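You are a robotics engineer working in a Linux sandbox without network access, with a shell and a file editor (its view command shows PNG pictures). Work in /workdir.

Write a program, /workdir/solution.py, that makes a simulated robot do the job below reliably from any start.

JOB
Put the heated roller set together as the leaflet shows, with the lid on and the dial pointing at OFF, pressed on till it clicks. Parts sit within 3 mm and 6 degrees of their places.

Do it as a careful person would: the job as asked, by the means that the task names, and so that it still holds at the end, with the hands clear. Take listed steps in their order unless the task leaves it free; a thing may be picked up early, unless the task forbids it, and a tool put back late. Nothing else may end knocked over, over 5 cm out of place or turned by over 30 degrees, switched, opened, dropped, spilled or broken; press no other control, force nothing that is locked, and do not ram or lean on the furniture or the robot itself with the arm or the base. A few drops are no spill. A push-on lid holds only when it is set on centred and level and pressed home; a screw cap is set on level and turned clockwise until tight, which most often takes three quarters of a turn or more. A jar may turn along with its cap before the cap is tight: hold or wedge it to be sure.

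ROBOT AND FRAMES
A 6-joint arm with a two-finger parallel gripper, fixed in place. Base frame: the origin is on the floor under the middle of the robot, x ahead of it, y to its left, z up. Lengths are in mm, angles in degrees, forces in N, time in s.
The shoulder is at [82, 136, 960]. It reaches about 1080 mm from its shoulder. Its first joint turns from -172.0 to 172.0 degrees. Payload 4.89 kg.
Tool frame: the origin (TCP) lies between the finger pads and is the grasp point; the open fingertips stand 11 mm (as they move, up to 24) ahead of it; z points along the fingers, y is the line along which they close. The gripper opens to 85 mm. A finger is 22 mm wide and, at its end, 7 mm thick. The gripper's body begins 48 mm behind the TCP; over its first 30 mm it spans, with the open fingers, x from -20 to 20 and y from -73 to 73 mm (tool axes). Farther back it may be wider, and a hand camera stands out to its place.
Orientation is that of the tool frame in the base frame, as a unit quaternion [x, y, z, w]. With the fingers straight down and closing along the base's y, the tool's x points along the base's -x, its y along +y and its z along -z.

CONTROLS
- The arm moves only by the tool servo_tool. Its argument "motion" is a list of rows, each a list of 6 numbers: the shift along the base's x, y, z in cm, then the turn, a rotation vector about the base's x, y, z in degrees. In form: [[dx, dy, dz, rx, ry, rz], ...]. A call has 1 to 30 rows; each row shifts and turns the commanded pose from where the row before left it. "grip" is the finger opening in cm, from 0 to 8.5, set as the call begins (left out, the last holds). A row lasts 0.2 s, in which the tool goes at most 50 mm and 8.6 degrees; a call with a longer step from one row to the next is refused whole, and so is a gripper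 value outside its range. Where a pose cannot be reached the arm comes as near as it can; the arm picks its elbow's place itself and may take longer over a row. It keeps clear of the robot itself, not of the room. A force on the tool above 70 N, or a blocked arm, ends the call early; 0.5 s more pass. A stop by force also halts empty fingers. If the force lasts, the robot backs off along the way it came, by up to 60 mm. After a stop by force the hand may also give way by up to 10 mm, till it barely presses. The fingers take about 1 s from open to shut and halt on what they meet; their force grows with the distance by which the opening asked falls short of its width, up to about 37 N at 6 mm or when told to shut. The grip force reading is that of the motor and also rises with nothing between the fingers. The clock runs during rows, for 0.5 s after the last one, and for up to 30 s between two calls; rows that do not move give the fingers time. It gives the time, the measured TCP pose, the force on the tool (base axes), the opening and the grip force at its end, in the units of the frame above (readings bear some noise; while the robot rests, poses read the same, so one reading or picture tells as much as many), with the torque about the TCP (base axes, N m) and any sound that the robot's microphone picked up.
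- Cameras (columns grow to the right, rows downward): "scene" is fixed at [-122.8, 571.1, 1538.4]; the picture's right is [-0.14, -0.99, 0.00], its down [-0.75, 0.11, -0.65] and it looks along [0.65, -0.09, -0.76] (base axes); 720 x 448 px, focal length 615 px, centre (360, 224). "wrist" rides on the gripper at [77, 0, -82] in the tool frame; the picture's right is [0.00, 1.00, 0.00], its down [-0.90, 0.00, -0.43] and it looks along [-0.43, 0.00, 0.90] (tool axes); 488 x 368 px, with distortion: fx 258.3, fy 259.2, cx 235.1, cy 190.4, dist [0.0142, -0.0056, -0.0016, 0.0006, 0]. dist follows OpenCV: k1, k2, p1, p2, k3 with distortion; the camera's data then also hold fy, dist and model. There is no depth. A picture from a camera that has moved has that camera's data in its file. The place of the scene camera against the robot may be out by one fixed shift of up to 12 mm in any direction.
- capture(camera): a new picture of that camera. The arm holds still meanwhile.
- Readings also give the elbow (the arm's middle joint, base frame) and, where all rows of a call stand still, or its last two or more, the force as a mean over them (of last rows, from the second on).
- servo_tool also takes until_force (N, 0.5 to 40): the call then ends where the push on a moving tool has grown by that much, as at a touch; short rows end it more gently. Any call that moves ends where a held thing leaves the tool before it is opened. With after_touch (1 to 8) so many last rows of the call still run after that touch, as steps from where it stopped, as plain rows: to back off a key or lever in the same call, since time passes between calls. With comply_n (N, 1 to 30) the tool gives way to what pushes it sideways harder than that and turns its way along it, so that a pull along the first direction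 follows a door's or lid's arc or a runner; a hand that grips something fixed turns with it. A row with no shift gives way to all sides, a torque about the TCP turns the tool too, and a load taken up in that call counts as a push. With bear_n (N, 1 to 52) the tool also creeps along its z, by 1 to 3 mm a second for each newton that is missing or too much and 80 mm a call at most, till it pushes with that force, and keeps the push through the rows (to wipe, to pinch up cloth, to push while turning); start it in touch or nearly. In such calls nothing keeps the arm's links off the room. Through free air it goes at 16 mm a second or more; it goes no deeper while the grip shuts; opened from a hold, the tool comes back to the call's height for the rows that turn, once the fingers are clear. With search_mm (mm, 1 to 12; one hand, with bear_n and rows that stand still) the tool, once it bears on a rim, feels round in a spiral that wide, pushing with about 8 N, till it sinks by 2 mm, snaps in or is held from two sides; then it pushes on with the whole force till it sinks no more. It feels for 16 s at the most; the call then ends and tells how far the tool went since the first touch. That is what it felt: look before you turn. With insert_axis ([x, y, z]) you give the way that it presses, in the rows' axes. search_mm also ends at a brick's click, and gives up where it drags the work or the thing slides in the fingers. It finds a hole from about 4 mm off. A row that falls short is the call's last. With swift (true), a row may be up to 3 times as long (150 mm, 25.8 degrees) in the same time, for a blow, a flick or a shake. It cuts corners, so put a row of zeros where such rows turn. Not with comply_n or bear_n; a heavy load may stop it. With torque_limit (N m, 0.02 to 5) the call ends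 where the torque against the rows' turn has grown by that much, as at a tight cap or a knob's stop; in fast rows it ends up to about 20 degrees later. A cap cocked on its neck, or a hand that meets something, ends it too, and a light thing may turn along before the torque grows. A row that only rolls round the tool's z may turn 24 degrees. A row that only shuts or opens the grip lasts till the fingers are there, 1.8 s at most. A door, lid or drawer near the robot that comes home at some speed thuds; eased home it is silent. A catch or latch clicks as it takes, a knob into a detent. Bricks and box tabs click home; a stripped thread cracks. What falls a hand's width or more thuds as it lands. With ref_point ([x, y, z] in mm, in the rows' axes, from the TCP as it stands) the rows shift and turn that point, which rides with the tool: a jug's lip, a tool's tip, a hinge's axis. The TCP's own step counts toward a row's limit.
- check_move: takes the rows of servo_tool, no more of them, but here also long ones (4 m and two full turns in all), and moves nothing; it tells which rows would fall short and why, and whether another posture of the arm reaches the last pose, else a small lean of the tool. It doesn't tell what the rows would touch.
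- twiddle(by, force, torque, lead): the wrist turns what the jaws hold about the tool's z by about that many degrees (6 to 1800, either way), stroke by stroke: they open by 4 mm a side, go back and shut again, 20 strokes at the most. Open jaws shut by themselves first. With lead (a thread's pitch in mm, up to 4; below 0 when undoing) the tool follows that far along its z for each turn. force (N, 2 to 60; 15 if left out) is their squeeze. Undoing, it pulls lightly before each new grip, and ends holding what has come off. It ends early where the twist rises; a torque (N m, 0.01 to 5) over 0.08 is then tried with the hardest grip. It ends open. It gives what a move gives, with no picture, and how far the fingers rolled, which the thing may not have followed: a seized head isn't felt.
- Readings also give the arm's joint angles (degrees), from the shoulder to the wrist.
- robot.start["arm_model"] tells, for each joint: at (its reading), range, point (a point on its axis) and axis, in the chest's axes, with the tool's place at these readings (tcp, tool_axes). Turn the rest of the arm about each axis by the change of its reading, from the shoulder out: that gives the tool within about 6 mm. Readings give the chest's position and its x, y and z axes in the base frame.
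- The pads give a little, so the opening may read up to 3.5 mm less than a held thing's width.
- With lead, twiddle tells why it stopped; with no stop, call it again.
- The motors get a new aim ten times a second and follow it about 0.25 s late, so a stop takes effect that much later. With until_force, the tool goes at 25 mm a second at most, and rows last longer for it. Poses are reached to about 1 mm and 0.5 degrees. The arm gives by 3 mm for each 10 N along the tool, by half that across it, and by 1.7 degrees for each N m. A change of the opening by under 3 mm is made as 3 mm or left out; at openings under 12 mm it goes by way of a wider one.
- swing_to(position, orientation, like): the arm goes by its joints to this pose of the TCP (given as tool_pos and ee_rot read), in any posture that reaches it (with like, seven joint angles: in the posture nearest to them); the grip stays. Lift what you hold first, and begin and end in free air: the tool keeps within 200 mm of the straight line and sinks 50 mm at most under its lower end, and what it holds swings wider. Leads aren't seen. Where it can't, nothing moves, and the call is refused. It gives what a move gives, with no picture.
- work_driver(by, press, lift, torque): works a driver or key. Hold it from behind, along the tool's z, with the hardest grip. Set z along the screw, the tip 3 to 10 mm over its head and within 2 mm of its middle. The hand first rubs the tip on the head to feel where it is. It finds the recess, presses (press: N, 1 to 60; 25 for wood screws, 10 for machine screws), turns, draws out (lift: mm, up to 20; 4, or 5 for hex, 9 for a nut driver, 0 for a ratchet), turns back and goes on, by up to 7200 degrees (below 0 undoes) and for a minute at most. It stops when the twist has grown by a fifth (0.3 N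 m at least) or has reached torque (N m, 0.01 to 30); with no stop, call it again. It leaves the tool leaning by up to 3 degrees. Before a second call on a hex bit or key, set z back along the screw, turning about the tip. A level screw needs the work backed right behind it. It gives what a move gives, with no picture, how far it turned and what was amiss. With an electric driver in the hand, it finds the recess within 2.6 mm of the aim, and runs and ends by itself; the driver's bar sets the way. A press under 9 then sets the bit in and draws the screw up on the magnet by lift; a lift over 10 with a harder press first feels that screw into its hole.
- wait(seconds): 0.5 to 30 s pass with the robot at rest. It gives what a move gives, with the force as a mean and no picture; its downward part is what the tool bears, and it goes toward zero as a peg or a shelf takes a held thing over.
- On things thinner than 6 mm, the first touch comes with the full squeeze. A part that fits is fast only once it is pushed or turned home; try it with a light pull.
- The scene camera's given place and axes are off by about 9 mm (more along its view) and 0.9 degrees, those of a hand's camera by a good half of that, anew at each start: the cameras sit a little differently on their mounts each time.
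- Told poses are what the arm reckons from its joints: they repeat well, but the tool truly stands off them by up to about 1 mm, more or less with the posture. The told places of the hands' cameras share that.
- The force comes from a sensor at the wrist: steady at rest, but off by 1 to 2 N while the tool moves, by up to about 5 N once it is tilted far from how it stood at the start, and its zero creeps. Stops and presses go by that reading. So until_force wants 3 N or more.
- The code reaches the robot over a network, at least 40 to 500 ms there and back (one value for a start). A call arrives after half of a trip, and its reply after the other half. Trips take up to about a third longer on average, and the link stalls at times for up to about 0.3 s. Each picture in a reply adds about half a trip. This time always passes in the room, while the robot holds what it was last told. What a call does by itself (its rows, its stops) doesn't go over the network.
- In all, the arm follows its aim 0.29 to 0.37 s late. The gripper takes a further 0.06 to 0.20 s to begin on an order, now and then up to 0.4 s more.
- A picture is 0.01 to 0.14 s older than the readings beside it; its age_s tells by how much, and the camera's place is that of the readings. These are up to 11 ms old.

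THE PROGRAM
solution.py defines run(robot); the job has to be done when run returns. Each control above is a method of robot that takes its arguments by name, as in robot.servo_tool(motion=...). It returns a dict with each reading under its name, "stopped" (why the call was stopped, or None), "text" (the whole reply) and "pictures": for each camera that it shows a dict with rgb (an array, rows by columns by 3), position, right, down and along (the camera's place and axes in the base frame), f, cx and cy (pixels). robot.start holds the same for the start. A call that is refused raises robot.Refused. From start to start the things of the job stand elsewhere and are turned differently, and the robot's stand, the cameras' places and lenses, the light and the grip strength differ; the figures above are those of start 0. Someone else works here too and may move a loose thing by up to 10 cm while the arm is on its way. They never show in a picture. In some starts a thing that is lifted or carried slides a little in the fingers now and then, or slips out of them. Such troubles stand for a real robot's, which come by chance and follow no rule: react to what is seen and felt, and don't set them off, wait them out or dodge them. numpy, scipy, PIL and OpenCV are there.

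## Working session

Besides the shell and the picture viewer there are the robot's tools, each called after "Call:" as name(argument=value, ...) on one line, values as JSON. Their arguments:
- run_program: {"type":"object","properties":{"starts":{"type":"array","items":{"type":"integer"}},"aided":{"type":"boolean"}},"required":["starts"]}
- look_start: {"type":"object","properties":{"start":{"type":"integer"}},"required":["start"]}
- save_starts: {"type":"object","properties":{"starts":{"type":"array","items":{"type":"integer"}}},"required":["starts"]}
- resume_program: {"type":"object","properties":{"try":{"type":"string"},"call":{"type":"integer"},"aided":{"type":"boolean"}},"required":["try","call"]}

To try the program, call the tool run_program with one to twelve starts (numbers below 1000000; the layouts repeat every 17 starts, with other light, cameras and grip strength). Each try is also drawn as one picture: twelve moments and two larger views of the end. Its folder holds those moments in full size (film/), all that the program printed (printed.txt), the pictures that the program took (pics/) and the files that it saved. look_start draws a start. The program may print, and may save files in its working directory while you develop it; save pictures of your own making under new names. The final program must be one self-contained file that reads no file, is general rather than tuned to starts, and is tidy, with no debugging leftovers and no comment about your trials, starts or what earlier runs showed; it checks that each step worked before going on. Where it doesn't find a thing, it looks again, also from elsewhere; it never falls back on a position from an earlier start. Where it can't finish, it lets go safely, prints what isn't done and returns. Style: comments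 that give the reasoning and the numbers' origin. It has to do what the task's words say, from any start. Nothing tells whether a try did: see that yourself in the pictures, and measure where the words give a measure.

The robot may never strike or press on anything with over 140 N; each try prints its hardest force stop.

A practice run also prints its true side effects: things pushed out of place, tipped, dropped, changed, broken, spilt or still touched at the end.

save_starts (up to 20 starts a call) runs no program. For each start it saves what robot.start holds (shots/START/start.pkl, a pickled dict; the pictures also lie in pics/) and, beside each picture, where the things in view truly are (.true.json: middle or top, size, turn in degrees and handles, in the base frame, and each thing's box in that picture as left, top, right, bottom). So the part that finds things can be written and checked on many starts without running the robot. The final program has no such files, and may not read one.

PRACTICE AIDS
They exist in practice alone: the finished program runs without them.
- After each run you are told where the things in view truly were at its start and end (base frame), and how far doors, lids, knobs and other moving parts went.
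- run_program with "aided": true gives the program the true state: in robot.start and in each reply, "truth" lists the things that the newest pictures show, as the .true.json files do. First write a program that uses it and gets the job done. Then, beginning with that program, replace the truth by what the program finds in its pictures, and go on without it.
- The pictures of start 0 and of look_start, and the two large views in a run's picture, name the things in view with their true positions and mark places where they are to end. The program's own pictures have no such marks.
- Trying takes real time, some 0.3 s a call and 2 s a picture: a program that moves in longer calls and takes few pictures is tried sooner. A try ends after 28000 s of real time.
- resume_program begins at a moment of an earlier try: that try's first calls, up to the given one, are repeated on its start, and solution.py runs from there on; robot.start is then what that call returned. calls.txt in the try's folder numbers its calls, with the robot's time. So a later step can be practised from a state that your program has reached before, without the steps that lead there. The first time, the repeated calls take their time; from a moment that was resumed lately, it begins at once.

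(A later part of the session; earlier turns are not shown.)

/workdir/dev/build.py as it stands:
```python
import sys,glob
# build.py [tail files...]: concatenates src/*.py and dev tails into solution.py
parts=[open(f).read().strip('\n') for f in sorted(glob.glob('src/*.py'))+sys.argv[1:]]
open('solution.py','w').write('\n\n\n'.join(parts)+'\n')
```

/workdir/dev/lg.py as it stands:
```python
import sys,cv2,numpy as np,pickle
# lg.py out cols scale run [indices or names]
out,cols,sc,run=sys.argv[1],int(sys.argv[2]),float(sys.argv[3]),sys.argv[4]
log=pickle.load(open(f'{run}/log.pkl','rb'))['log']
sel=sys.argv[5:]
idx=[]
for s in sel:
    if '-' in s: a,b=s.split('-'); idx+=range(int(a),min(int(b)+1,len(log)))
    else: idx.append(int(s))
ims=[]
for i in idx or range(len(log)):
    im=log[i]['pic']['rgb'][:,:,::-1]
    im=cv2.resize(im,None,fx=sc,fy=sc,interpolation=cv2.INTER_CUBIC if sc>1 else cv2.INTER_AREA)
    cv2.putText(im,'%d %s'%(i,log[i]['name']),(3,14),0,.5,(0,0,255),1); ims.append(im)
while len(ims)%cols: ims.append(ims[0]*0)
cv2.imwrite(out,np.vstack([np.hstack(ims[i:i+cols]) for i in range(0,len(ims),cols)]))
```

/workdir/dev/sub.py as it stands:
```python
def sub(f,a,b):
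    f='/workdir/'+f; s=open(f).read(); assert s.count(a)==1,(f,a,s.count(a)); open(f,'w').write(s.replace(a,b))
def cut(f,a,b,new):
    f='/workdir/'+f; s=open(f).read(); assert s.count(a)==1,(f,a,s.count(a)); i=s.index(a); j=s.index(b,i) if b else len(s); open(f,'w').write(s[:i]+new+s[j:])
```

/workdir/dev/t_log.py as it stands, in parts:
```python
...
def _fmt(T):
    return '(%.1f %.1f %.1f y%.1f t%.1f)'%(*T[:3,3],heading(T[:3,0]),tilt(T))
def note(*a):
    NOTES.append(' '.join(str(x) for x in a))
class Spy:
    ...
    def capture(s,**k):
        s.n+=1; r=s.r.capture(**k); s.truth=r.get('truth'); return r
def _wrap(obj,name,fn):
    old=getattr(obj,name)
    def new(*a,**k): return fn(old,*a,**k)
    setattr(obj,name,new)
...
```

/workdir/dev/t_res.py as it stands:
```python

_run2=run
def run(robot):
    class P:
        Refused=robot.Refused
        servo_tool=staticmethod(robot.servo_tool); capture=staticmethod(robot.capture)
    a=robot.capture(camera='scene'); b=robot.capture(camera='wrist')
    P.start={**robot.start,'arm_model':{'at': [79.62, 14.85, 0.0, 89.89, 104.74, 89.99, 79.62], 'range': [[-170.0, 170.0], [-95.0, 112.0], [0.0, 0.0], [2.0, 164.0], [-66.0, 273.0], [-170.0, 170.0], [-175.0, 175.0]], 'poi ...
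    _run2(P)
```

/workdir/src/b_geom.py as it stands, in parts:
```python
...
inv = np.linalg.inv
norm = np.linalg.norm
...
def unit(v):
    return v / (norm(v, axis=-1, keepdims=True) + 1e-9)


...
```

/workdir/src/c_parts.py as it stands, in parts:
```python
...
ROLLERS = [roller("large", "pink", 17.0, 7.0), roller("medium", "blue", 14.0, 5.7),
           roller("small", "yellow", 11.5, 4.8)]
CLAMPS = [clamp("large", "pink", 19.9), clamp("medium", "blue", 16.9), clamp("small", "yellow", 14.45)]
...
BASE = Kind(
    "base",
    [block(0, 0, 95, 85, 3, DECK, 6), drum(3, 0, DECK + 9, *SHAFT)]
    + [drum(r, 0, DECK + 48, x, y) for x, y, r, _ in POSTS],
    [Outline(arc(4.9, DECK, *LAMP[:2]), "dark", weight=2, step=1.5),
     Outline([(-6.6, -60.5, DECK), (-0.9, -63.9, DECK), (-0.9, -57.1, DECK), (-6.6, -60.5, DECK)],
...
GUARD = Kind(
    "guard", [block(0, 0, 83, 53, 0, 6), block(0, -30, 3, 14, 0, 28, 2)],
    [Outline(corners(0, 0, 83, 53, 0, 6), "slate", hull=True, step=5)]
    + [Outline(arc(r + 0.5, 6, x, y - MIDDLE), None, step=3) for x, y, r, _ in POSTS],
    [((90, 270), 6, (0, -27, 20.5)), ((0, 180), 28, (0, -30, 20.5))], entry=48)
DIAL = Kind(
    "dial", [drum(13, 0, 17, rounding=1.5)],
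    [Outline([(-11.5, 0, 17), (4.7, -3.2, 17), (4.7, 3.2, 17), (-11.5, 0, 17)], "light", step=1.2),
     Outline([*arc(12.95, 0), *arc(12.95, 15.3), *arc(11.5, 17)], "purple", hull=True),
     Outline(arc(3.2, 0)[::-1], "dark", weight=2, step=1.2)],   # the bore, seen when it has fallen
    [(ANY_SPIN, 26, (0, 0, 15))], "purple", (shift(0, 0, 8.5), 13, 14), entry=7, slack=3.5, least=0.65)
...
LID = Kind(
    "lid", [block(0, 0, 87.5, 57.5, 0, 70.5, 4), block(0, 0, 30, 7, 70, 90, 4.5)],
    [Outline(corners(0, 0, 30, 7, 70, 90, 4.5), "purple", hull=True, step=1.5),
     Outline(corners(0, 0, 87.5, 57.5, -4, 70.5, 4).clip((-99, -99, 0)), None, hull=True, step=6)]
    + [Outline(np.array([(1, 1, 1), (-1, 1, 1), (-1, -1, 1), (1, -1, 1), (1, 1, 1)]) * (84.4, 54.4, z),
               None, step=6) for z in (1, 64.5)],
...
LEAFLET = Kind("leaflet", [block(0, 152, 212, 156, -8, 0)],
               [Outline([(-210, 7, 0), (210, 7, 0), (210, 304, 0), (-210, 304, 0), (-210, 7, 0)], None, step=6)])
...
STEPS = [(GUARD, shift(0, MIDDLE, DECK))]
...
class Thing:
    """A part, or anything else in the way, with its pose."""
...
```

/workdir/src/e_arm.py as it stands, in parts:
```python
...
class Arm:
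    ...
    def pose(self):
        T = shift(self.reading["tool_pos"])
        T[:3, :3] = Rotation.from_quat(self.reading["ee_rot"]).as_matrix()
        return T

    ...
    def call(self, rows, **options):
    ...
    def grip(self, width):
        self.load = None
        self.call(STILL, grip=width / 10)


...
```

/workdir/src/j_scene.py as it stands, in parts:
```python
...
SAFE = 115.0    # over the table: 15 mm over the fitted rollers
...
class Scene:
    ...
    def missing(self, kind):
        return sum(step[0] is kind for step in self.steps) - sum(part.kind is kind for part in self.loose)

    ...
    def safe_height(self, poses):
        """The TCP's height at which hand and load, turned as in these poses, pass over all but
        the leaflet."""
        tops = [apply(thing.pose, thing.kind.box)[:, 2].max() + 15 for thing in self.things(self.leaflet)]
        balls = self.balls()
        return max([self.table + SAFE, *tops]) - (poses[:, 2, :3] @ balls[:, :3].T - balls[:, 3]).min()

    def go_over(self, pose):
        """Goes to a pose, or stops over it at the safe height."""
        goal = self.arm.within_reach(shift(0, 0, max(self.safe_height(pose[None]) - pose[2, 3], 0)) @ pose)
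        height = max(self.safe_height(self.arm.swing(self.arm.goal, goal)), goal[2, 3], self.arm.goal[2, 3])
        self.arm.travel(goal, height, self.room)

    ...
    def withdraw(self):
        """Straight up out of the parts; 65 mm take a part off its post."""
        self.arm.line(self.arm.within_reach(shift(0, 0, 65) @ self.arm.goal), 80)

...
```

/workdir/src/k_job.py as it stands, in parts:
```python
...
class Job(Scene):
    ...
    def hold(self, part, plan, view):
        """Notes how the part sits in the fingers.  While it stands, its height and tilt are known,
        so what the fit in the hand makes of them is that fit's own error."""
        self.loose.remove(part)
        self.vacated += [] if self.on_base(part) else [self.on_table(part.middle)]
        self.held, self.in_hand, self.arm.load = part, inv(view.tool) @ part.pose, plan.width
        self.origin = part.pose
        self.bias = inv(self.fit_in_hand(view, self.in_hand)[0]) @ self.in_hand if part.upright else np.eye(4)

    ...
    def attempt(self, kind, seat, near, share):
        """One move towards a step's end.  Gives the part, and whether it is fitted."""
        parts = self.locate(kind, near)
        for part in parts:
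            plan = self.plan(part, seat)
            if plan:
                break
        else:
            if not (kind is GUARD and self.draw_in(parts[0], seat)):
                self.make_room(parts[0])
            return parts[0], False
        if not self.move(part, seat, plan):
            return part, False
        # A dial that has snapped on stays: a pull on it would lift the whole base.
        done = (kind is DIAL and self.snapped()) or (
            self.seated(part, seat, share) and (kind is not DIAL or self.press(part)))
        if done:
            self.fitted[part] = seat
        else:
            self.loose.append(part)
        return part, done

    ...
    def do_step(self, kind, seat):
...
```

View /tmp/m.png

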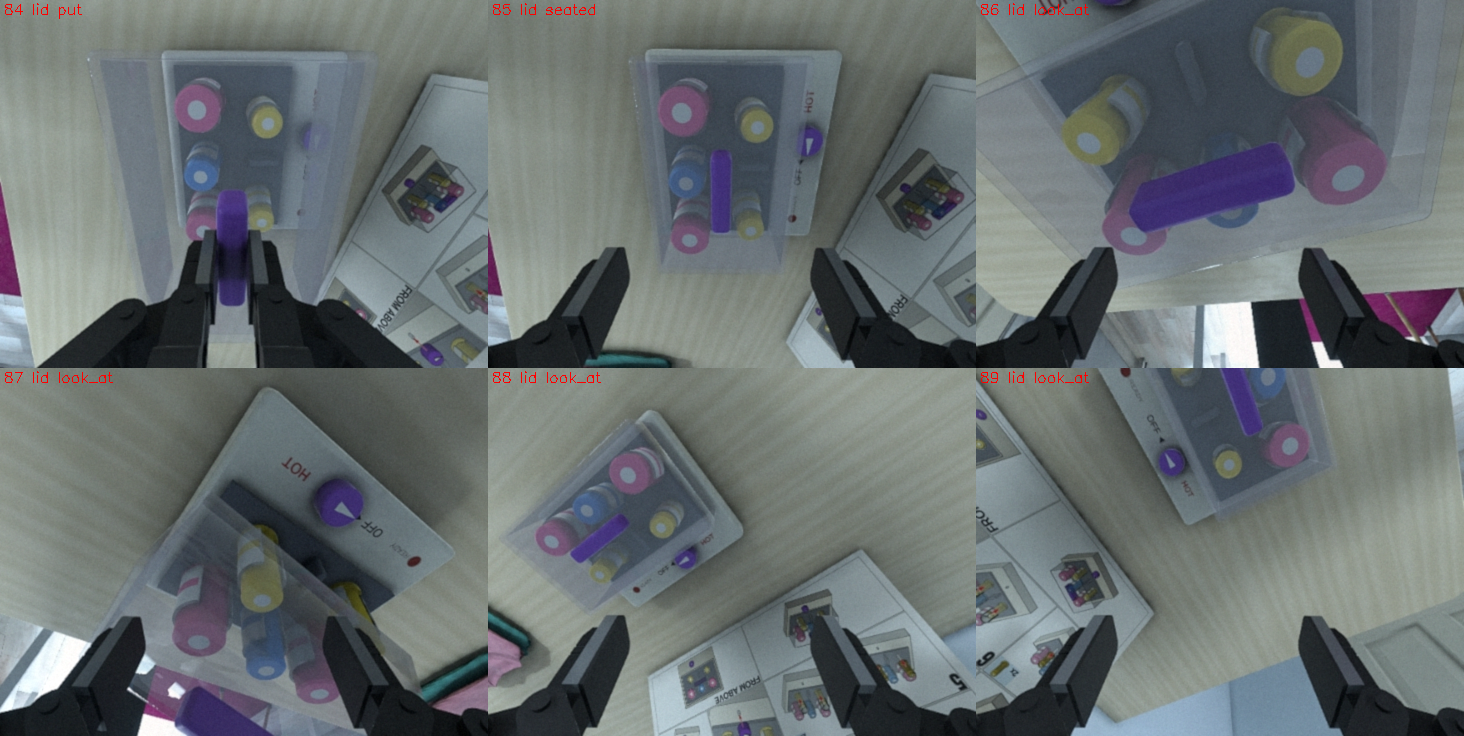

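```bash
cd /workdir && python - <<'E'
exec(open('dev/sub.py').read())
sub('src/k_job.py','''        # A dial that has snapped on stays: a pull on it would lift the whole base.
''','''        self.loose.append(part)   # the hand has to keep clear of it while it is checked
        # A dial that has snapped on stays: a pull on it would lift the whole base.
''')
sub('src/k_job.py','''            self.fitted[part] = seat
        else:
            self.loose.append(part)
        return part, done''','''            self.loose.remove(part)
            self.fitted[part] = seat
        return part, done''')
E
cat dev/t_drop.py; cat src/h_tumble.py; grep -n "F \[" runs/030_*/notes.txt runs/029_*/notes.txt runs/022_*/notes.txt | grep -v "until_force\|bear_n" | grep -v "out of reach" | awk -F'F \\[' '{split($2,a,"[],]"); if (a[1]^2+a[2]^2>16) print}' | cut -c1-170
```

```text
# development only: lets chosen parts fall on purpose, to practise the recovery
DROPS={1:(0.0,60),4:(0.0,60),7:(0.5,0),9:(0.5,0),11:(0.0,70),12:(0.0,60),0:(0.4,0)}
def _dropput(old,job,pose):
    n=len(STEPS)-len(job.steps)
    if n in DROPS:
        share,up=DROPS.pop(n)
        a=job.arm.goal; b=pose@inv(job.in_hand); T=a.copy(); T[:2,3]+=share*(b[:2,3]-a[:2,3])
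        if share: job.go_over(T)
        away=unit((b-a)[:3,3]*(1,1,0))
        job.arm.line(job.arm.within_reach(shift(0,0,max(up-65,0))@job.arm.goal@turn([0,-18 if job.held.kind.round else 0,0])),100)
        load=job.arm.load; job.arm.load=None
        job.arm.call([[*(away*0.5),0,0,0]]*4+[[0]*6],grip=(load+14)/10); job.arm.goal=job.arm.pose
        note('  DROPPED',job.held.kind.name,_fmt(job.arm.pose@job.in_hand)); job.arm.grip(0)
        raise Slipped
    return old(job,pose)
_wrap(Job,'put',_dropput)
# ---------------------------------------------------------------- finding parts that have fallen

def stray_colour(view, colour, others):
    """Where a picture shows a colour that none of the known things accounts for."""
    mask = view.colour(colour).astype(np.uint8)
    for thing in others:
        if thing.kind is LEAFLET or thing.kind.colour == colour:
            points = thing.surface() if thing.kind is not LID else apply(thing.pose, LID.outlines[0].points)
            hull = cv2.convexHull(view.project(points).clip(-3000, 3000).astype(np.int32))
            cv2.fillConvexPoly(mask, hull, 0)
            cv2.polylines(mask, [hull], True, 0, 5)
    return mask > 0


def stray_spots(kind, views, others, table):
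    """Rough places of patches that have a part's colour and could be part of it by their size."""
    if kind is GUARD:
        return
    _, radius, length = kind.core
    whole = 2 * radius * (length + 8)
    for view in views:
        rim = ~ndimage.binary_erosion(view.clear(), iterations=3)
        mask = ndimage.binary_closing(stray_colour(view, kind.colour, others), iterations=2)
        for pixels in blobs(mask, 5):
            place = view.on_level(pixels.mean(0), table + radius)
            if 0.03 < len(pixels) / view.scale(place) ** 2 / whole < 3 and not rim[tuple(pixels.T[::-1])].any():
                yield place


def guess_cores(kind, views, spot, others, table):
    """Poses of a part's coloured cylinder that put most of its skin on that colour, and least of
    it elsewhere.  Places are tried on a 3 mm lattice up to 100 mm over the table, turns about
    15 degrees apart."""
    _, radius, length = kind.core
    cell, pad = 3.0, int(np.hypot(radius, length / 2) / 3 + 1)
    size = np.array([25, 25, 33])
    corner = np.array([*(spot[:2] - 12 * cell), table + 6]) - pad * cell
    lattice = corner + cell * np.moveaxis(np.indices(size + 2 * pad), 0, -1)
    volumes = []
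    for view in views:
        mask = ndimage.binary_dilation(stray_colour(view, kind.colour, others)).astype(np.float32)
        mask = cv2.GaussianBlur(mask, (0, 0), 1.2)
        pixels = view.project(lattice)
        volumes.append(view.sample((mask - 0.25) * view.clear(), pixels) * view.inside(pixels))
    angles = np.arange(0.0, 360.0, 15.0)
    normals = direction(angles)
    skin = (radius - 0.5) * normals[:, None] + np.outer([-length / 2, 0, length / 2], UP)
    # For each spin, the strips of the skin that are there: a clamp lacks those in its gap.
    spins = angles if kind.bore else angles[:1]
    present = (abs(wrap(angles - spins[:, None] + 90)) > (GAP if kind.bore else -1)).astype(np.float32)
    trials = []
    for slope in range(0, 91, 15):
        for yaw in np.linspace(0, 360, max(int(30 * direction(slope)[1]), 1), endpoint=False):
            axes = turn(yaw) @ turn([0, slope, 0])
            steps = np.round(apply(axes, skin) / cell).astype(int) + pad
            strips = np.zeros((len(angles), *size), np.float32)
            for view, volume in zip(views, volumes):
                for strip, facing, points in zip(strips, apply(axes, normals) @ unit(view.eye - spot), steps):
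                    for x, y, z in points if facing > 0 else ():
                        strip += facing * volume[x:x + size[0], y:y + size[1], z:z + size[2]]
            for spin, score in zip(spins, np.tensordot(present, strips, 1)):
                at = np.array(np.unravel_index(score.argmax(), size))
                trials.append((score.max(), shift(corner + cell * (at + pad)) @ axes @ turn(spin)))
    poses = []
    for score, pose in sorted(trials, key=lambda trial: -trial[0]):
        alike = lambda other: abs(pose[:3, 2] @ other[:3, 2]) > 0.94 and (not kind.bore or pose[:3, 1] @ other[:3, 1] > 0.94)
        if score > 0.5 and len(poses) < (30 if kind.bore else 4) and not any(map(alike, poses)):
            poses.append(pose)
    return poses


def guess_fallen(kind, views, spot, others, table):
    if kind is GUARD:   # it lies nearly flat, on the table or on top of something
        for height in range(10, 100, 12):
            yield from guess_guard(views, np.array([*spot[:2], table + height]), 160)[:2]
        return
    yield shift(*spot[:2], table + kind.height) @ turn([180, 0, 0])   # on its head
    # The colour tells neither which end is which, nor how a dial or the lid is spun.
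    for core, flip, spin in itertools.product(guess_cores(kind, views, spot, others, table),
                                              (0, 180)[:1 if kind.bore or kind is LID else 2],
                                              np.arange(0.0, 360.0 if kind in (DIAL, LID) else 1, 20.0)):
        yield core @ turn([flip, 0, 0]) @ turn(spin) @ inv(kind.core[0])


def fit_freely(thing, views, others, spans):
    """Fits all six freedoms, reaching less far each time.  Gives the share of the outline that was
    found, and the length of outline in view."""
    for reach in spans:
        edges = [Edges(view, [thing], others) for view in views]
        move, found = settle(edges, shift(thing.middle), (6, 6, 6, 10, 10, 10), (reach, reach))
        thing.pose = move @ thing.pose
    return found, sum(e.weights.sum() for e in edges)


def find_fallen(kind, views, spot, others, table):
    """A part near a spot, in any pose, from close pictures of several sides; or None."""
    views = closest(views, spot)
    trials = []
    for pose in guess_fallen(kind, views, spot, others, table):
        part = Thing(kind, pose)
        found, seen = fit_freely(part, views, others, (20, 14, 9, 5, 3) if kind is GUARD else (5, 3))
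        trials.append(((found - 0.3) * seen, part))
    results = []
    for _, part in sorted(trials, key=lambda trial: -trial[0])[:6]:
        found, seen = fit_freely(part, views, others, (4, 2.5, 1.5, 1.5))
        points = part.surface()
        # It lies neither in the table nor in another thing; a flange may hang 3 mm over an edge.
        sunk = min(points[:, 2].min() + 3 - table, *(other.distance(points).min() for other in others if other.kind is not LID))
        if found > 0.9 * kind.least and sunk > -4:
            results.append(((found - 0.4) * seen, part))
    if not results:
        return None
    part = max(results, key=lambda result: result[0])[1]
    if kind.bore and tilt(part.pose) > 90:
        part.pose = part.pose @ OTHER_END
    if part.upright:
        part.pose = shift(part.place) @ turn(heading(part.pose[:3, 0]))
    return part
runs/030_start6801/notes.txt:323:    #329 t718 [564.5, 583.6, 820.6] F [-4.6, -2.9, 24.6] w 0.0 {} []
runs/030_start6801/notes.txt:324:    #330 t720 [564.4, 583.6, 820.5] F [-6.3, -4.2, 32.4] w 0.0 {} []
runs/030_start6801/notes.txt:325:    #331 t721 [564.1, 583.5, 819.5] F [-8.2, -5.9, 38.6] w 0.0 {} ['heard: snap']
runs/030_start6802/notes.txt:314:    #314 t704 [748.2, 161.8, 820.0] F [-4.3, 1.2, 24.7] w 0.0 {} []
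runs/030_start6802/notes.txt:315:    #315 t706 [748.2, 161.8, 819.9] F [-6.6, 0.4, 32.7] w 0.0 {} []
runs/030_start6802/notes.txt:316:    #316 t708 [747.9, 161.9, 818.8] F [-10.5, -0.6, 39.0] w 0.0 {} ['heard: snap']
runs/030_start6805/notes.txt:330:    #316 t631 [416.6, 545.2, 820.2] F [-2.8, -4.4, 17.5] w 0.0 {} []
runs/030_start6805/notes.txt:331:    #317 t632 [416.4, 544.6, 819.4] F [-4.1, -5.4, 24.7] w 0.0 {} ['heard: snap']
runs/030_start6806/notes.txt:390:    #402 t1060 [527.2, 743.9, 820.3] F [-2.9, -4.4, 20.6] w 0.0 {} []
runs/030_start6806/notes.txt:391:    #403 t1062 [527.2, 743.9, 820.2] F [-3.9, -5.8, 27.6] w 0.0 {} []
runs/030_start6806/notes.txt:392:    #404 t1064 [526.8, 743.7, 819.3] F [-4.9, -7.1, 31.7] w 0.0 {} ['heard: snap']
runs/030_start6806/notes.txt:444:    #450 t1200 [488.6, 632.5, 875.6] F [11.8, 5.8, 8.7] w 85.2 {} []
runs/030_start6806/notes.txt:445:    #451 t1204 [495.7, 627.1, 873.5] F [12.8, 3.5, 6.3] w 86.0 {} []
runs/030_start6807/notes.txt:311:    #318 t611 [430.2, 580.4, 820.0] F [-3.4, -3.7, 17.9] w 0.0 {} []
runs/030_start6807/notes.txt:312:    #319 t613 [429.6, 580.2, 819.3] F [-5.0, -4.2, 23.3] w 0.0 {} ['heard: snap']
runs/030_start6808/notes.txt:336:    #328 t764 [534.7, 603.7, 820.6] F [-4.1, -2.8, 16.7] w 0.0 {} []
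runs/030_start6808/notes.txt:337:    #329 t766 [534.5, 603.5, 819.4] F [-5.9, -4.8, 22.6] w 0.0 {} ['heard: snap']
runs/030_start6810/notes.txt:348:    #340 t662 [510.9, 473.2, 818.8] F [-4.9, -2.7, 24.6] w 0.0 {} ['heard: snap']
runs/030_start6811/notes.txt:313:    #311 t635 [535.2, 592.1, 820.3] F [-3.2, -2.5, 23.0] w 0.0 {} []
runs/030_start6811/notes.txt:314:    #312 t637 [535.2, 592.1, 820.1] F [-4.8, -3.8, 31.0] w 0.0 {} []
runs/030_start6811/notes.txt:315:    #313 t639 [535.0, 591.8, 819.0] F [-8.6, -6.3, 37.8] w 0.0 {} ['heard: snap']
runs/030_start6813/notes.txt:321:    #314 t647 [548.9, 608.8, 819.2] F [-3.8, -5.2, 29.1] w 0.0 {} ['heard: snap']
runs/030_start6814/notes.txt:329:    #318 t604 [680.1, 572.6, 820.2] F [-5.0, -2.7, 20.5] w 0.0 {} []
runs/030_start6814/notes.txt:330:    #319 t606 [680.0, 572.6, 820.1] F [-4.5, -3.2, 27.1] w 0.0 {} []
runs/030_start6814/notes.txt:331:    #320 t607 [680.0, 572.6, 820.0] F [-5.5, -4.0, 32.2] w 0.0 {} []
runs/030_start6814/notes.txt:332:    #321 t609 [679.8, 572.6, 819.2] F [-9.4, -8.5, 40.4] w 0.0 {} ['heard: snap']
runs/030_start6815/notes.txt:324:    #317 t607 [518.0, 511.0, 819.6] F [-3.1, -2.7, 24.1] w 0.0 {} ['heard: snap']
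runs/030_start6816/notes.txt:322:    #319 t727 [542.6, 752.0, 820.2] F [-2.8, -4.1, 20.4] w 0.0 {} []
runs/030_start6816/notes.txt:323:    #320 t728 [542.6, 752.0, 820.1] F [-3.8, -5.4, 27.1] w 0.0 {} []
runs/030_start6816/notes.txt:324:    #321 t730 [542.4, 751.7, 819.1] F [-4.9, -6.2, 32.4] w 0.0 {} ['heard: snap']
runs/029_start224/notes.txt:353:    #347 t652 [272.9, -609.0, 820.2] F [-1.4, 5.3, 18.0] w 0.0 {} []
runs/029_start224/notes.txt:354:    #348 t654 [272.8, -609.0, 820.0] F [-1.5, 7.5, 26.9] w 0.0 {} []
runs/029_start224/notes.txt:355:    #349 t655 [272.8, -608.8, 818.9] F [-2.1, 9.7, 32.0] w 0.0 {} ['heard: snap']
runs/029_start3403/notes.txt:321:    #312 t603 [273.2, -610.2, 820.4] F [-1.3, 4.4, 18.4] w 0.0 {} []
runs/029_start3403/notes.txt:322:    #313 t605 [273.2, -610.2, 820.2] F [-1.7, 6.8, 27.6] w 0.0 {} []
runs/029_start3403/notes.txt:323:    #314 t607 [273.4, -609.7, 819.4] F [-1.8, 8.7, 34.0] w 0.0 {} ['heard: snap']
runs/022_start3400/notes.txt:327:    #319 t597 [602.5, 543.9, 819.6] F [-3.5, -3.7, 15.1] w 0.0 {} []
runs/022_start3400/notes.txt:328:    #320 t598 [602.5, 544.0, 819.5] F [-5.2, -5.4, 22.7] w 0.0 {} []
runs/022_start3400/notes.txt:329:    #321 t600 [602.5, 544.0, 819.4] F [-7.2, -6.7, 30.4] w 0.0 {} []
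runs/022_start3400/notes.txt:330:    #322 t602 [602.6, 544.0, 819.3] F [-8.9, -7.8, 38.0] w 0.0 {} []
runs/022_start3400/notes.txt:331:    #323 t603 [602.1, 543.8, 818.4] F [-9.9, -8.4, 44.3] w 0.0 {} ['heard: snap']
runs/022_start3402/notes.txt:316:    #316 t619 [748.7, 162.7, 820.2] F [-4.3, -1.0, 24.4] w 0.0 {} []
runs/022_start3402/notes.txt:317:    #317 t621 [748.3, 162.1, 819.5] F [-6.3, -0.9, 30.6] w 0.0 {} ['heard: snap']
runs/022_start3404/notes.txt:320:    #317 t613 [557.5, 611.4, 820.4] F [-2.6, -3.4, 16.5] w 0.0 {} []
runs/022_start3404/notes.txt:321:    #318 t614 [557.5, 611.4, 820.2] F [-4.1, -4.9, 24.0] w 0.0 {} []
runs/022_start3404/notes.txt:322:    #319 t616 [557.1, 611.3, 819.4] F [-6.4, -7.0, 30.4] w 0.0 {} ['heard: snap']
runs/022_start3405/notes.txt:335:    #332 t638 [417.0, 544.5, 820.3] F [-3.4, -3.7, 17.1] w 0.0 {} []
runs/022_start3405/notes.txt:336:    #333 t639 [417.0, 544.5, 820.2] F [-5.1, -5.2, 25.9] w 0.0 {} []
runs/022_start3405/notes.txt:337:    #334 t641 [416.7, 544.1, 819.4] F [-6.3, -6.4, 33.2] w 0.0 {} ['heard: snap']
runs/022_start3406/notes.txt:382:    #385 t990 [525.8, 743.0, 819.4] F [-2.8, -4.0, 21.1] w 0.0 {} []
runs/022_start3406/notes.txt:383:    #386 t992 [525.8, 743.0, 819.3] F [-3.9, -5.4, 28.1] w 0.0 {} []
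runs/022_start3406/notes.txt:384:    #387 t994 [525.6, 743.2, 819.1] F [-5.4, -6.8, 35.0] w 0.0 {} []
runs/022_start3406/notes.txt:385:    #388 t996 [525.4, 742.6, 818.0] F [-6.1, -7.6, 40.1] w 0.0 {} ['heard: snap']
runs/022_start3409/notes.txt:344:    #344 t669 [503.9, 702.1, 819.6] F [-4.1, -3.8, 21.2] w 0.0 {} ['heard: snap']
runs/022_start3410/notes.txt:337:    #328 t619 [511.2, 473.1, 820.2] F [-3.3, -2.6, 18.5] w 0.0 {} []
runs/022_start3410/notes.txt:338:    #329 t621 [510.8, 473.0, 819.0] F [-4.8, -4.0, 24.9] w 0.0 {} ['heard: snap']
runs/022_start3411/notes.txt:329:    #323 t790 [534.9, 591.2, 818.5] F [-3.5, -4.7, 29.7] w 0.0 {} ['heard: snap']
runs/022_start3412/notes.txt:339:    #331 t637 [508.1, 529.2, 820.5] F [-4.0, -2.6, 18.3] w 0.0 {} []
runs/022_start3412/notes.txt:340:    #332 t639 [507.9, 529.2, 818.9] F [-6.3, -4.4, 24.8] w 0.0 {} ['heard: snap']
runs/022_start3414/notes.txt:348:    #331 t633 [678.7, 571.6, 820.4] F [-4.3, -3.3, 21.4] w 0.0 {} []
runs/022_start3414/notes.txt:349:    #332 t635 [678.7, 571.6, 820.3] F [-6.2, -4.1, 28.8] w 0.0 {} []
runs/022_start3414/notes.txt:350:    #333 t636 [678.7, 571.6, 820.2] F [-7.7, -5.7, 35.8] w 0.0 {} []
runs/022_start3414/notes.txt:351:    #334 t638 [678.0, 571.6, 819.1] F [-8.5, -6.0, 41.3] w 0.0 {} ['heard: snap']
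runs/022_start3416/notes.txt:317:    #312 t776 [542.3, 752.6, 819.6] F [-2.9, -3.1, 13.5] w 0.0 {} []
runs/022_start3416/notes.txt:318:    #313 t778 [542.3, 752.6, 819.5] F [-3.7, -4.4, 20.7] w 0.0 {} []
runs/022_start3416/notes.txt:319:    #314 t780 [542.2, 752.3, 818.6] F [-5.0, -5.8, 24.7] w 0.0 {} ['heard: snap']
```

```bash
cd /workdir && cat src/c_parts.py
```

```text
# ---------------------------------------------------------------- the parts
# Sizes are those of the set itself, measured in close pictures and between the fingers.
# A part's frame stands in the middle of its foot, turned as the base is when it is fitted:
# x to the right, y to the back.

def arc(radius, z, x=0.0, y=0.0, gap=0.0):
    """Points anticlockwise round a circle that is open by twice `gap` towards -y."""
    return np.array([x, y, z]) + radius * direction(np.linspace(gap - 90, 270 - gap, 41))


def block(x, y, half_x, half_y, low, high, rounding=0.0):
    """A solid as middle, half sizes of its core, radius about z, and rounding of all edges."""
    core = np.array([half_x, half_y, (high - low) / 2]) - rounding
    return (x, y, (low + high) / 2, *core, 0.0, rounding)


def drum(radius, low, high, x=0.0, y=0.0, rounding=0.0):
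    return (x, y, (low + high) / 2, 0, 0, (high - low) / 2 - rounding, radius - rounding, rounding)


def corners(x, y, half_x, half_y, low, high, rounding=0.0):
    """Points on a box that is rounded on all its edges."""
    signs = np.array(list(itertools.product((-1, 1), repeat=3)))
    ball = unit(np.array(list(itertools.product((0, 0.5, 1), repeat=3))[1:]))
    half = np.array([half_x, half_y, (high - low) / 2]) - rounding
    points = signs[:, None] * (half + rounding * ball) + (x, y, (low + high) / 2)
    return np.unique(points.reshape(-1, 3), axis=0)


class Outline:
    """A line to be found in pictures, with the look `shade` on its left (None: any look).
    With `hull`, the points span a convex body and the line is its silhouette; it does not show
    where the rest of its part lies less than `joined` mm behind it."""

    def __init__(self, points, shade, hull=False, joined=0.0, weight=1.0, step=2.0):
        self.points, self.shade = np.array(points, float), shade
        self.hull, self.joined, self.weight, self.step = hull, joined, weight, step

    def trace(self, eye):
        """Evenly spaced points and tangents, as seen from `eye`."""
        points = self.points
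        if self.hull:
            sight = unit(points.mean(0) - eye)
            right = unit(np.cross(sight, np.eye(3)[abs(sight).argmin()]))
            seen = (points - eye) @ np.column_stack([right, np.cross(right, sight), sight])
            flat = (1000 * seen[:, :2] / seen[:, 2:]).astype(np.float32)
            order = cv2.convexHull(flat, returnPoints=False).ravel()
            points = points[[*order, order[0]]]
        steps = np.diff(points, axis=0)
        ends = np.cumsum(norm(steps, axis=1))
        count = max(round(ends[-1] / self.step), 1)
        along = (np.arange(count) + 0.5) * ends[-1] / count
        i = np.searchsorted(ends, along)
        tangents = unit(steps[i])
        return points[i + 1] - tangents * (ends[i] - along)[:, None], tangents


class Kind:
    """Shape, look and ways to hold a part.

    holds   (spins, width, point), best first: the directions in which the camera may lie, the
            width between the pads, and where their middle goes
    core    (frame, radius, length) of the cylinder that bears the colour
    period  the turn after which the part looks the same
    entry   how high over its seat it first meets the other parts
    slack   how far short of its seat it may seem to stop: half the lowest ledge that can hold it
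    least   how much of its outline a picture must show for it to count as found
    """

    def __init__(self, name, solids, outlines=(), holds=(), colour=None, core=None, bore=0.0,
                 period=360.0, entry=0.0, slack=5.0, least=0.6):
        self.name, self.outlines, self.holds = name, list(outlines), holds
        self.colour, self.core, self.bore = colour, core, bore
        self.period, self.entry, self.slack, self.least = period, entry, slack, least
        self.solids = np.array(solids, float)
        half = self.solids[:, 3:6] + self.solids[:, 7:] + self.solids[:, 6:7] * (1, 1, 0)
        low, high = (self.solids[:, :3] - half).min(0), (self.solids[:, :3] + half).max(0)
        self.middle, self.half = (low + high) / 2, (high - low) / 2
        self.radius, self.height, self.round = self.half[0], high[2], bool(self.solids[0, 6])
        self.box = self.middle + self.half * list(itertools.product(np.linspace(-1, 1, 5), repeat=3))

    def distance(self, points):
        """Distance of points from the surface; negative inside."""
        d = abs(points[..., None, :] - self.solids[:, :3]) - self.solids[:, 3:6]
        side = (np.hypot(*np.maximum(d[..., :2], 0).T).T + np.minimum(d[..., :2].max(-1), 0)
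                - self.solids[:, 6])
        outside = np.hypot(np.maximum(side, 0), np.maximum(d[..., 2], 0))
        result = (outside + np.minimum(np.maximum(side, d[..., 2]), 0) - self.solids[:, 7]).min(-1)
        if self.bore:
            x, y = abs(points[..., 0]), points[..., 1]
            middle = (self.radius + self.bore) / 2
            end = middle * direction(GAP - 90)
            off = np.where(y * end[0] < x * end[1], np.hypot(x - end[0], y - end[1]), abs(np.hypot(x, y) - middle))
            result = np.maximum(result, off - (self.radius - middle))
        return result


GAP = 45.0  # half the opening of a clamp, to the centres of its rounded ends
ANY_SPIN = np.arange(0.0, 360.0, 10.0)


def roller(size, colour, radius, disc):
    body = np.vstack([arc(radius, 4), arc(radius, 53.7), arc(radius - 1.5, 56)])
    flange = np.vstack([arc(radius + 3, 0), arc(radius + 3, 3), arc(radius + 2.3, 4)])
    return Kind(size + " roller", [drum(radius, 0, 56, rounding=2), drum(radius + 3, 0, 4)],
                [Outline(arc(disc, 56), "light", weight=2, step=1.5),
                 Outline(body, colour, hull=True, joined=200),
                 Outline(flange, colour, hull=True, joined=200)],
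                [(ANY_SPIN, 2 * radius, (0, 0, 45))], colour, (shift(0, 0, 28), radius, 52),
                period=10, entry=42, least=0.7)


def clamp(size, colour, radius):
    bore, drop = radius - 2.6, 36 * UP
    outer, inner = arc(radius, 36, gap=GAP), arc(bore, 36, gap=GAP)
    outlines = [Outline(line, None) for line in (outer, inner, outer - drop, inner - drop)]
    low, high = (arc(radius + 0.15, z, gap=47.3) for z in (14.1, 21.7))   # the coloured band
    outlines += [Outline([*outer, *(outer - drop)], None, hull=True),
                 Outline(low, colour), Outline([low[-1], high[-1]], colour, step=1.2),
                 Outline(high[::-1], colour), Outline([high[0], low[0]], colour, step=1.2)]
    for x, y, _ in (outer + inner)[[0, -1]] / 2:   # the wall's ends are half round
        outlines.append(Outline([*arc(1.3, 0, x, y), *arc(1.3, 36, x, y)], None, hull=True, joined=6, step=1.5))
    # The pads bear best on the wall, 15 degrees or more from its ends, and the turn is best seen
    # with the gap towards the camera.  At need one pad bears on an end, up to 18 degrees off the
    # closing line: farther out, the end can slip off the pad's edge.
    holds = [(side + np.arange(-28, 29, 7), 2 * radius, (0, 0, 28)) for side in (270, 90)]
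    holds.append((np.add.outer([27, 125, 207, 305], np.arange(0, 29, 7)).ravel(), 2 * radius - 0.8, (0, 0, 28)))
    return Kind(size + " clamp", [drum(radius, 0, 36)], outlines, holds, colour, (shift(0, 0, 18), radius, 3),
                bore, entry=52, least=0.55)


ROLLERS = [roller("large", "pink", 17.0, 7.0), roller("medium", "blue", 14.0, 5.7),
           roller("small", "yellow", 11.5, 4.8)]
CLAMPS = [clamp("large", "pink", 19.9), clamp("medium", "blue", 16.9), clamp("small", "yellow", 14.45)]
OTHER_END = shift(0, 0, 36) @ turn([0, 180, 0])   # a clamp is the same either way up

DECK = 38.0  # height of the base's top
# Posts, in the order in which they get their rollers: x, y, radius, size of roller.
POSTS = [(0, 46.3, 7.0, 1), (-54, 46.3, 9.5, 0), (54, 46.3, 9.5, 0),
         (-44, -6.7, 5.0, 2), (44, -6.7, 5.0, 2)]
SHAFT = (21.5, -60.5)
MIDDLE = 19.8  # y of the guard's and the lid's middle
LAMP = np.array([-69.8, -60.5, DECK])

BASE = Kind(
    "base",
    [block(0, 0, 95, 85, 3, DECK, 6), drum(3, 0, DECK + 9, *SHAFT)]
    + [drum(r, 0, DECK + 48, x, y) for x, y, r, _ in POSTS],
    [Outline(arc(4.9, DECK, *LAMP[:2]), "dark", weight=2, step=1.5),
     Outline([(-6.6, -60.5, DECK), (-0.9, -63.9, DECK), (-0.9, -57.1, DECK), (-6.6, -60.5, DECK)],
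             "dark", weight=2, step=1.5),
     Outline(arc(3.6, DECK, -25.3, -60.5), "dark", weight=2, step=1.5),   # the O of OFF
     Outline(arc(3.6, DECK, 54.7, -60.5), "dark", weight=2, step=1.5),    # the O of HOT
     Outline(corners(0, 0, 95, 85, 3, DECK, 6), None, hull=True, weight=0.5, step=8)])

GUARD = Kind(
    "guard", [block(0, 0, 83, 53, 0, 6), block(0, -30, 3, 14, 0, 28, 2)],
    [Outline(corners(0, 0, 83, 53, 0, 6), "slate", hull=True, step=5)]
    + [Outline(arc(r + 0.5, 6, x, y - MIDDLE), None, step=3) for x, y, r, _ in POSTS],
    [((90, 270), 6, (0, -27, 20.5)), ((0, 180), 28, (0, -30, 20.5))], entry=48)

DIAL = Kind(
    "dial", [drum(13, 0, 17, rounding=1.5)],
    [Outline([(-11.5, 0, 17), (4.7, -3.2, 17), (4.7, 3.2, 17), (-11.5, 0, 17)], "light", step=1.2),
     Outline([*arc(12.95, 0), *arc(12.95, 15.3), *arc(11.5, 17)], "purple", hull=True),
     Outline(arc(3.2, 0)[::-1], "dark", weight=2, step=1.2)],   # the bore, seen when it has fallen
    [(ANY_SPIN, 26, (0, 0, 15))], "purple", (shift(0, 0, 8.5), 13, 14), entry=7, slack=3.5, least=0.65)

# The lid is clear, so its inner edges show too.
LID = Kind(
    "lid", [block(0, 0, 87.5, 57.5, 0, 70.5, 4), block(0, 0, 30, 7, 70, 90, 4.5)],
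    [Outline(corners(0, 0, 30, 7, 70, 90, 4.5), "purple", hull=True, step=1.5),
     Outline(corners(0, 0, 87.5, 57.5, -4, 70.5, 4).clip((-99, -99, 0)), None, hull=True, step=6)]
    + [Outline(np.array([(1, 1, 1), (-1, 1, 1), (-1, -1, 1), (1, -1, 1), (1, 1, 1)]) * (84.4, 54.4, z),
               None, step=6) for z in (1, 64.5)],
    [((0, 180), 14, (0, 0, 87)), ((90, 270), 60, (0, 0, 87))],
    "purple", (shift(0, 0, 80) @ turn([0, 90, 0]), 8, 54), period=180, entry=62, slack=3, least=0.5)

# The leaflet is an A3 board that leans back at 60 degrees; its frame lies in it, on its lower edge.
LEAFLET = Kind("leaflet", [block(0, 152, 212, 156, -8, 0)],
               [Outline([(-210, 7, 0), (210, 7, 0), (210, 304, 0), (-210, 304, 0), (-210, 7, 0)], None, step=6)])
LEAFLET_LEAN = turn([60, 0, 0])

# The leaflet's steps: each part with its seat in the base's frame.  Rollers stand on the 6 mm
# guard, clamps on the rollers' 4 mm flanges; the dial stays 2 mm high till it is pressed.
STEPS = [(GUARD, shift(0, MIDDLE, DECK))]
STEPS += [(kinds[size], shift(x, y, DECK + z)) for row in (POSTS[:3], POSTS[3:])
          for kinds, z in ((ROLLERS, 6), (CLAMPS, 10)) for x, y, _, size in row]
BACK_ROW_DONE = 7   # steps: the guard, three rollers, three clamps
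STEPS += [(DIAL, shift(*SHAFT, DECK + 2)), (LID, shift(0, MIDDLE, DECK))]


class Thing:
    """A part, or anything else in the way, with its pose."""

    def __init__(self, kind, pose):
        self.kind, self.pose = kind, pose

    @property
    def place(self):
        return self.pose[:3, 3]

    @property
    def middle(self):
        return apply(self.pose, self.kind.middle)

    @property
    def upright(self):
        return tilt(self.pose) < 4

    def distance(self, points):
        return self.kind.distance(apply(inv(self.pose), points))

    def surface(self):
        return apply(self.pose, np.vstack([outline.points for outline in self.kind.outlines]))


# ---------------------------------------------------------------- the hand

def fingertip(width):
    """How far the fingertips stand ahead of the TCP: they swing on 57 mm links, from
    11 mm when open to 24 mm when shut."""
    return 24.0 - 57.0 + np.sqrt(57.0 ** 2 - (width / 2 - 6.0) ** 2)


def hand_balls(width):
    """The hand as balls (x, y, z, radius) in the tool frame.  Sizes are the given ones;
    those of the links and the camera are read off pictures and rounded up."""
    tip, half = fingertip(width), width / 2
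    balls = []
    for side in (-1, 1):
        balls += [(x, side * (half + 3.5), tip - 3.5 - z, 3.5)
                  for x in (-7.5, 0, 7.5) for z in (0, 7.5, 15, 22.5, 30)]
        balls += [(x, side * (half + 3.5), tip - 1, 1) for x in (-10, 10)]
        balls += [(x, side * (half + 8), tip - z, 5) for x in (-3, 3) for z in (11, 19, 27)]
        balls += [(x, side * (half + 10), tip - 42, 9) for x in (-8, 8)]
        balls += [(x, side * (0.7 * half + 25), tip - 55, 11) for x in (-8, 8)]
    balls += [(0, y, -66, 22) for y in (-52, -26, 0, 26, 52)]
    balls += [(0, 0, z, 44) for z in (-110, -150, -195)]
    balls += [(45, 0, -110, 20), (83, 0, -95, 28)]
    return np.array(balls, float)


def fingers(width):
    """What of the hand can hide things from its camera, in the tool frame."""
    tip, half = fingertip(width), width / 2
    return Kind("fingers", [solid for side in (-1, 1) for solid in (
        block(0, side * (half + 4), 11, 3.7, tip - 39, tip + 0.5),
        block(0, side * (half + 8), 7, 7.5, tip - 40, tip - 6),
        block(0, side * (half + 41), 16, 40, -75, tip - 35))] + [block(0, 0, 22, 50, -90, -48)])


# Edges of the fully open pads that the hand's camera sees, in the tool frame.
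PAD_EDGES = np.array([[(-10.45, 42.5, -24), (-10.45, 42.5, -1)], [(-5, 42.6, 11), (6, 42.6, 11)],
                      [(8.45, 43.5, 11), (8.45, 48.5, 11)], [(11, 49.3, -24), (11, 49.3, -1)],
                      [(11, 44.05, -24), (11, 44.05, -1)], [(11, 44.5, -26.2), (11, 48, -26.2)]])
PADS = Kind("pads", [drum(1, 0, 1)],
            [Outline(edge * (1, side, 1), None, step=1) for edge in PAD_EDGES for side in (-1, 1)])
```

```bash
cd /workdir && python - <<'E'
exec(open('dev/sub.py').read())
sub('src/j_scene.py','''        balls = self.balls()
        return max(''','''        if self.steps and self.steps[0][0] is LID and self.missing(LID) and not self.held:
            tops.append(self.table + SAFE + LID.height)   # a lost lid may lie on top of the rollers
        balls = self.balls()
        return max(''')
E
cat > dev/mkres2.py <<'E'
# mkres2.py run step : state before that step; prints the call to resume at
import pickle,sys,numpy as np
d=pickle.load(open(sys.argv[1]+'/log.pkl','rb')); s=d['start']; step=int(sys.argv[2])
e=[e for e in d['log'] if e['step']==step][0]
prev=[x for x in d['log'] if x['call']<e['call']][-1]
m={k:np.array(v).tolist() for k,v in s['arm_model'].items()}
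cal=[np.array(c).tolist() for c in e['cal']]
open('/workdir/dev/t_res.py','w').write('''
_run2=run
_TH=%r
def _restore(job):
    K={k.name:k for k in [BASE,LEAFLET,GUARD,LID,DIAL,*ROLLERS,*CLAMPS]}
    th=[Thing(K[n],np.array(p)) for n,p in _TH]
    job.calibration=[np.array(c) for c in %r]; job.table=%r
    job.base,job.leaflet=th[:2]; th=th[2:]
    for kind,seat in STEPS[:%d]:
        t=min((t for t in th if t.kind is kind),key=lambda t:norm(t.place-(job.base.pose@seat)[:3,3])); th.remove(t); job.fitted[t]=seat; job.steps.pop(0)
    job.loose=th; job.arm.heard=['snap']
def _jobrun(job):
    _restore(job)
    while job.steps:
        job.do_step(*job.steps[0]); job.steps.pop(0)
    job.withdraw()
Job.run=_jobrun
def run(robot):
    class P:
        Refused=robot.Refused
        servo_tool=staticmethod(robot.servo_tool); capture=staticmethod(robot.capture)
    b=robot.capture(camera='wrist')
    P.start={**robot.start,'arm_model':%r,'chest position':%r,'pictures':b['pictures']}
    _run2(P)
'''%([(n,p.tolist()) for n,p in e['things']],cal,float(e['table']),step,m,list(s['chest position'])))
print(prev['call'])
E
cat > dev/t_drop.py <<'E'
# development only: lets chosen parts fall on purpose, to practise the recovery
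DROPS={12:0.6}
def _dropput(old,job,pose):
    n=len(STEPS)-len(job.steps)
    if n in DROPS:
        share=DROPS.pop(n)
        a=job.arm.goal; b=pose@inv(job.in_hand); T=a.copy(); T[:2,3]+=share*(b[:2,3]-a[:2,3])
        job.go_over(T)
        away=unit((b-a)[:3,3]*(1,1,0))
        load=job.arm.load; job.arm.load=None
        job.arm.call([[*(away*0.5),0,0,0]]*4+[[0]*6],grip=(load+14)/10); job.arm.goal=job.arm.pose
        note('  DROPPED',job.held.kind.name,_fmt(job.arm.pose@job.in_hand)); job.arm.grip(0)
        raise Slipped
    return old(job,pose)
_wrap(Job,'put',_dropput)
E
python dev/mkres2.py runs/030_start6815 12; python dev/build.py dev/t_log.py dev/t_drop.py dev/t_res.py; grep "^STEP 12" runs/030_start6815/notes.txt
```

```text
308
STEP 12 lid #330 t626
```

Call:
resume_program(try="030_start6815", call=330)

```text
start 6815: the program ran to its end; ended at 771 s after 77 calls; force stops 0; side effects: none; picture: runs/031_start6815/film.png
truly, at the start (base frame, mm): heated roller base middle [542.0, 571.0, 783.0], turned -43.0 degrees; grey heat guard middle [459.0, 780.0, 754.0], turned -39.0 degrees; large heated roller middle [607.0, 364.0, 768.0], turned 124.0 degrees; large roller clamp middle [330.0, 552.0, 758.0], turned -135.0 degrees; medium heated roller middle [391.0, 688.0, 768.0], turned -29.0 degrees; medium roller clamp middle [632.0, 186.0, 758.0], turned -102.0 degrees; large heated roller middle [388.0, 504.0, 768.0], turned 80.0 degrees; large roller clamp middle [519.0, 380.0, 758.0], turned 10.0 degrees; small heated roller middle [686.0, 289.0, 768.0], turned 21.0 degrees; small roller clamp middle [360.0, 636.0, 758.0], turned -142.0 degrees; small heated roller middle [254.0, 567.0, 768.0], turned -132.0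 degrees; small roller clamp middle [578.0, 711.0, 758.0], turned 122.0 degrees; clear roller lid middle [764.0, 433.0, 785.0], turned -21.0 degrees; purple heat dial middle [608.0, 285.0, 748.0], turned 169.0 degrees
truly, at the end (base frame, mm): heated roller base middle [542.0, 571.0, 783.0], turned -43.0 degrees; grey heat guard middle [555.0, 585.0, 792.0], turned -43.0 degrees; large heated roller middle [613.0, 568.0, 812.0], turned 115.0 degrees; large roller clamp middle [535.0, 644.0, 806.0], turned -49.0 degrees; medium heated roller middle [574.0, 604.0, 812.0], turned -46.0 degrees; medium roller clamp middle [575.0, 605.0, 806.0], turned -32.0 degrees; large heated roller middle [534.0, 642.0, 812.0], turned 56.0 degrees; large roller clamp middle [615.0, 570.0, 806.0], turned -42.0 degrees; small heated roller middle [570.0, 535.0, 812.0], turned 48.0 degrees; small roller clamp middle [572.0, 536.0, 806.0], turned -45.0 degrees; small heated roller middle [506.0, 595.0, 812.0], turned -142.0 degrees; small roller clamp middle [508.0, 596.0, 806.0], turned -42.0 degrees; clear roller lid middle [556.0, 585.0, 823.0], turned -43.0 degrees; purple heat dial middle [516.0, 512.0, 787.0], turned -43.0 degrees; leaflet middle [721.0, 824.0, 873.0], turned -35.0 degrees
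The roller set is put together.
pics 14 calls 76 t 771 cpu 13 {'search ->': 1, 'DETOUR': 2, 'FALLEN': 1}
```

```bash
cd /workdir && grep -v "inhand\|measure base" runs/031_start6815/notes.txt | sed -e 's/lag.*//' | cut -c1-190; python dev/lg.py /tmp/m.png 5 0.6 runs/031_start6815 2-13
```

```text
STEP 12 lid #0 t0
    plan cost 1 w 14/34 spin 0 lean 0>0 roll 44 spare 90  cpu 0.0
  pic 0 #4 t632 take<f<move 
    examine lid 0.78 (764.7 433.2 739.8 y158.5 t0.0) moved [-0.2  0.2  0. ] 0.1 
    plan cost 1 w 14/34 spin 0 lean 0>0 roll 44 spare 91  cpu 0.0
  pic 1 #11 t644 close_on<take<f 
    measure lid 0.8 (764.5 433.1 739.8 y158.6 t0.0) moved [-0.2  0.1  0. ] 0.1 
  take -> True
  DROPPED lid (623.6 535.3 856.7 y158.6 t0.1)
  pic 2 #22 t664 look_at<scan<search 
    find lid []
  pic 3 #25 t669 look_at<look_closely<search 
  pic 4 #27 t673 look_at<look_closely<search 
  pic 5 #29 t677 look_at<look_closely<search 
    find lid []
    FALLEN lid [678.7 585.2 747.8] (624.1 563.1 774.9 y177.5 t22.6)  cpu 6.1
  search -> 
    plan cost 3 w 14/34 spin 0 lean 13>10 roll 33 spare 47 DETOUR (624.1 563.1 774.9 y177.5 t22.6)(764.5 433.1 739.8 y-150.0 t0.0) cpu 0.0
  pic 6 #33 t692 look_at<take<f 
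    measure lid 0.67 (623.4 563.0 774.9 y177.7 t22.6) moved [-0.7 -0.1  0. ] 0.2 
    plan cost 3 w 14/34 spin 0 lean 13>10 roll 33 spare 47 DETOUR (623.4 563.0 774.9 y177.7 t22.6)(764.5 433.1 739.8 y-150.0 t0.0) cpu 0.0
  pic 7 #40 t705 close_on<take<f 
  take -> True
  pic 8 #45 t713 put<f<set_aside 
    grip same 
  pic 9 #47 t720 put<f<set_aside 
    grip same 
    #49 t723 [761.9, 432.5, 842.2] F [0.5, 0.0, -0.1] w 14.1 {'until_force': 6.0} ['stopped in row 9: TOUCH']
  put -> True
    plan cost 1 w 14/34 spin 0 lean 0>0 roll -8 spare 91  cpu 0.0
  pic 10 #57 t734 take<f<move 
    examine lid 0.78 (765.3 434.4 739.8 y-150.0 t0.0) moved [0.8 1.3 0. ] -0.0 
    plan cost 1 w 14/34 spin 0 lean 0>0 roll -8 spare 89  cpu 0.0
  pic 11 #64 t746 close_on<take<f 
    measure lid 0.77 (764.7 435.0 739.8 y-149.9 t0.0) moved [-0.1 -0.1  0. ] 0.1 
  take -> True
  pic 12 #68 t754 put<f<move 
    grip same 
    #70 t761 [555.8, 584.8, 878.5] F [-0.3, -1.1, 0.0] w 14.1 {'until_force': 6.0} ['stopped in row 21: TOUCH']
  put -> True
  pic 13 #75 t768 seated<f<attempt 
    measure lid 0.81 (555.8 584.5 778.4 y137.2 t0.0) moved [-0.1 -0.1  0. ] -0.1 
  misfit -> 0.05
  seated -> True
```

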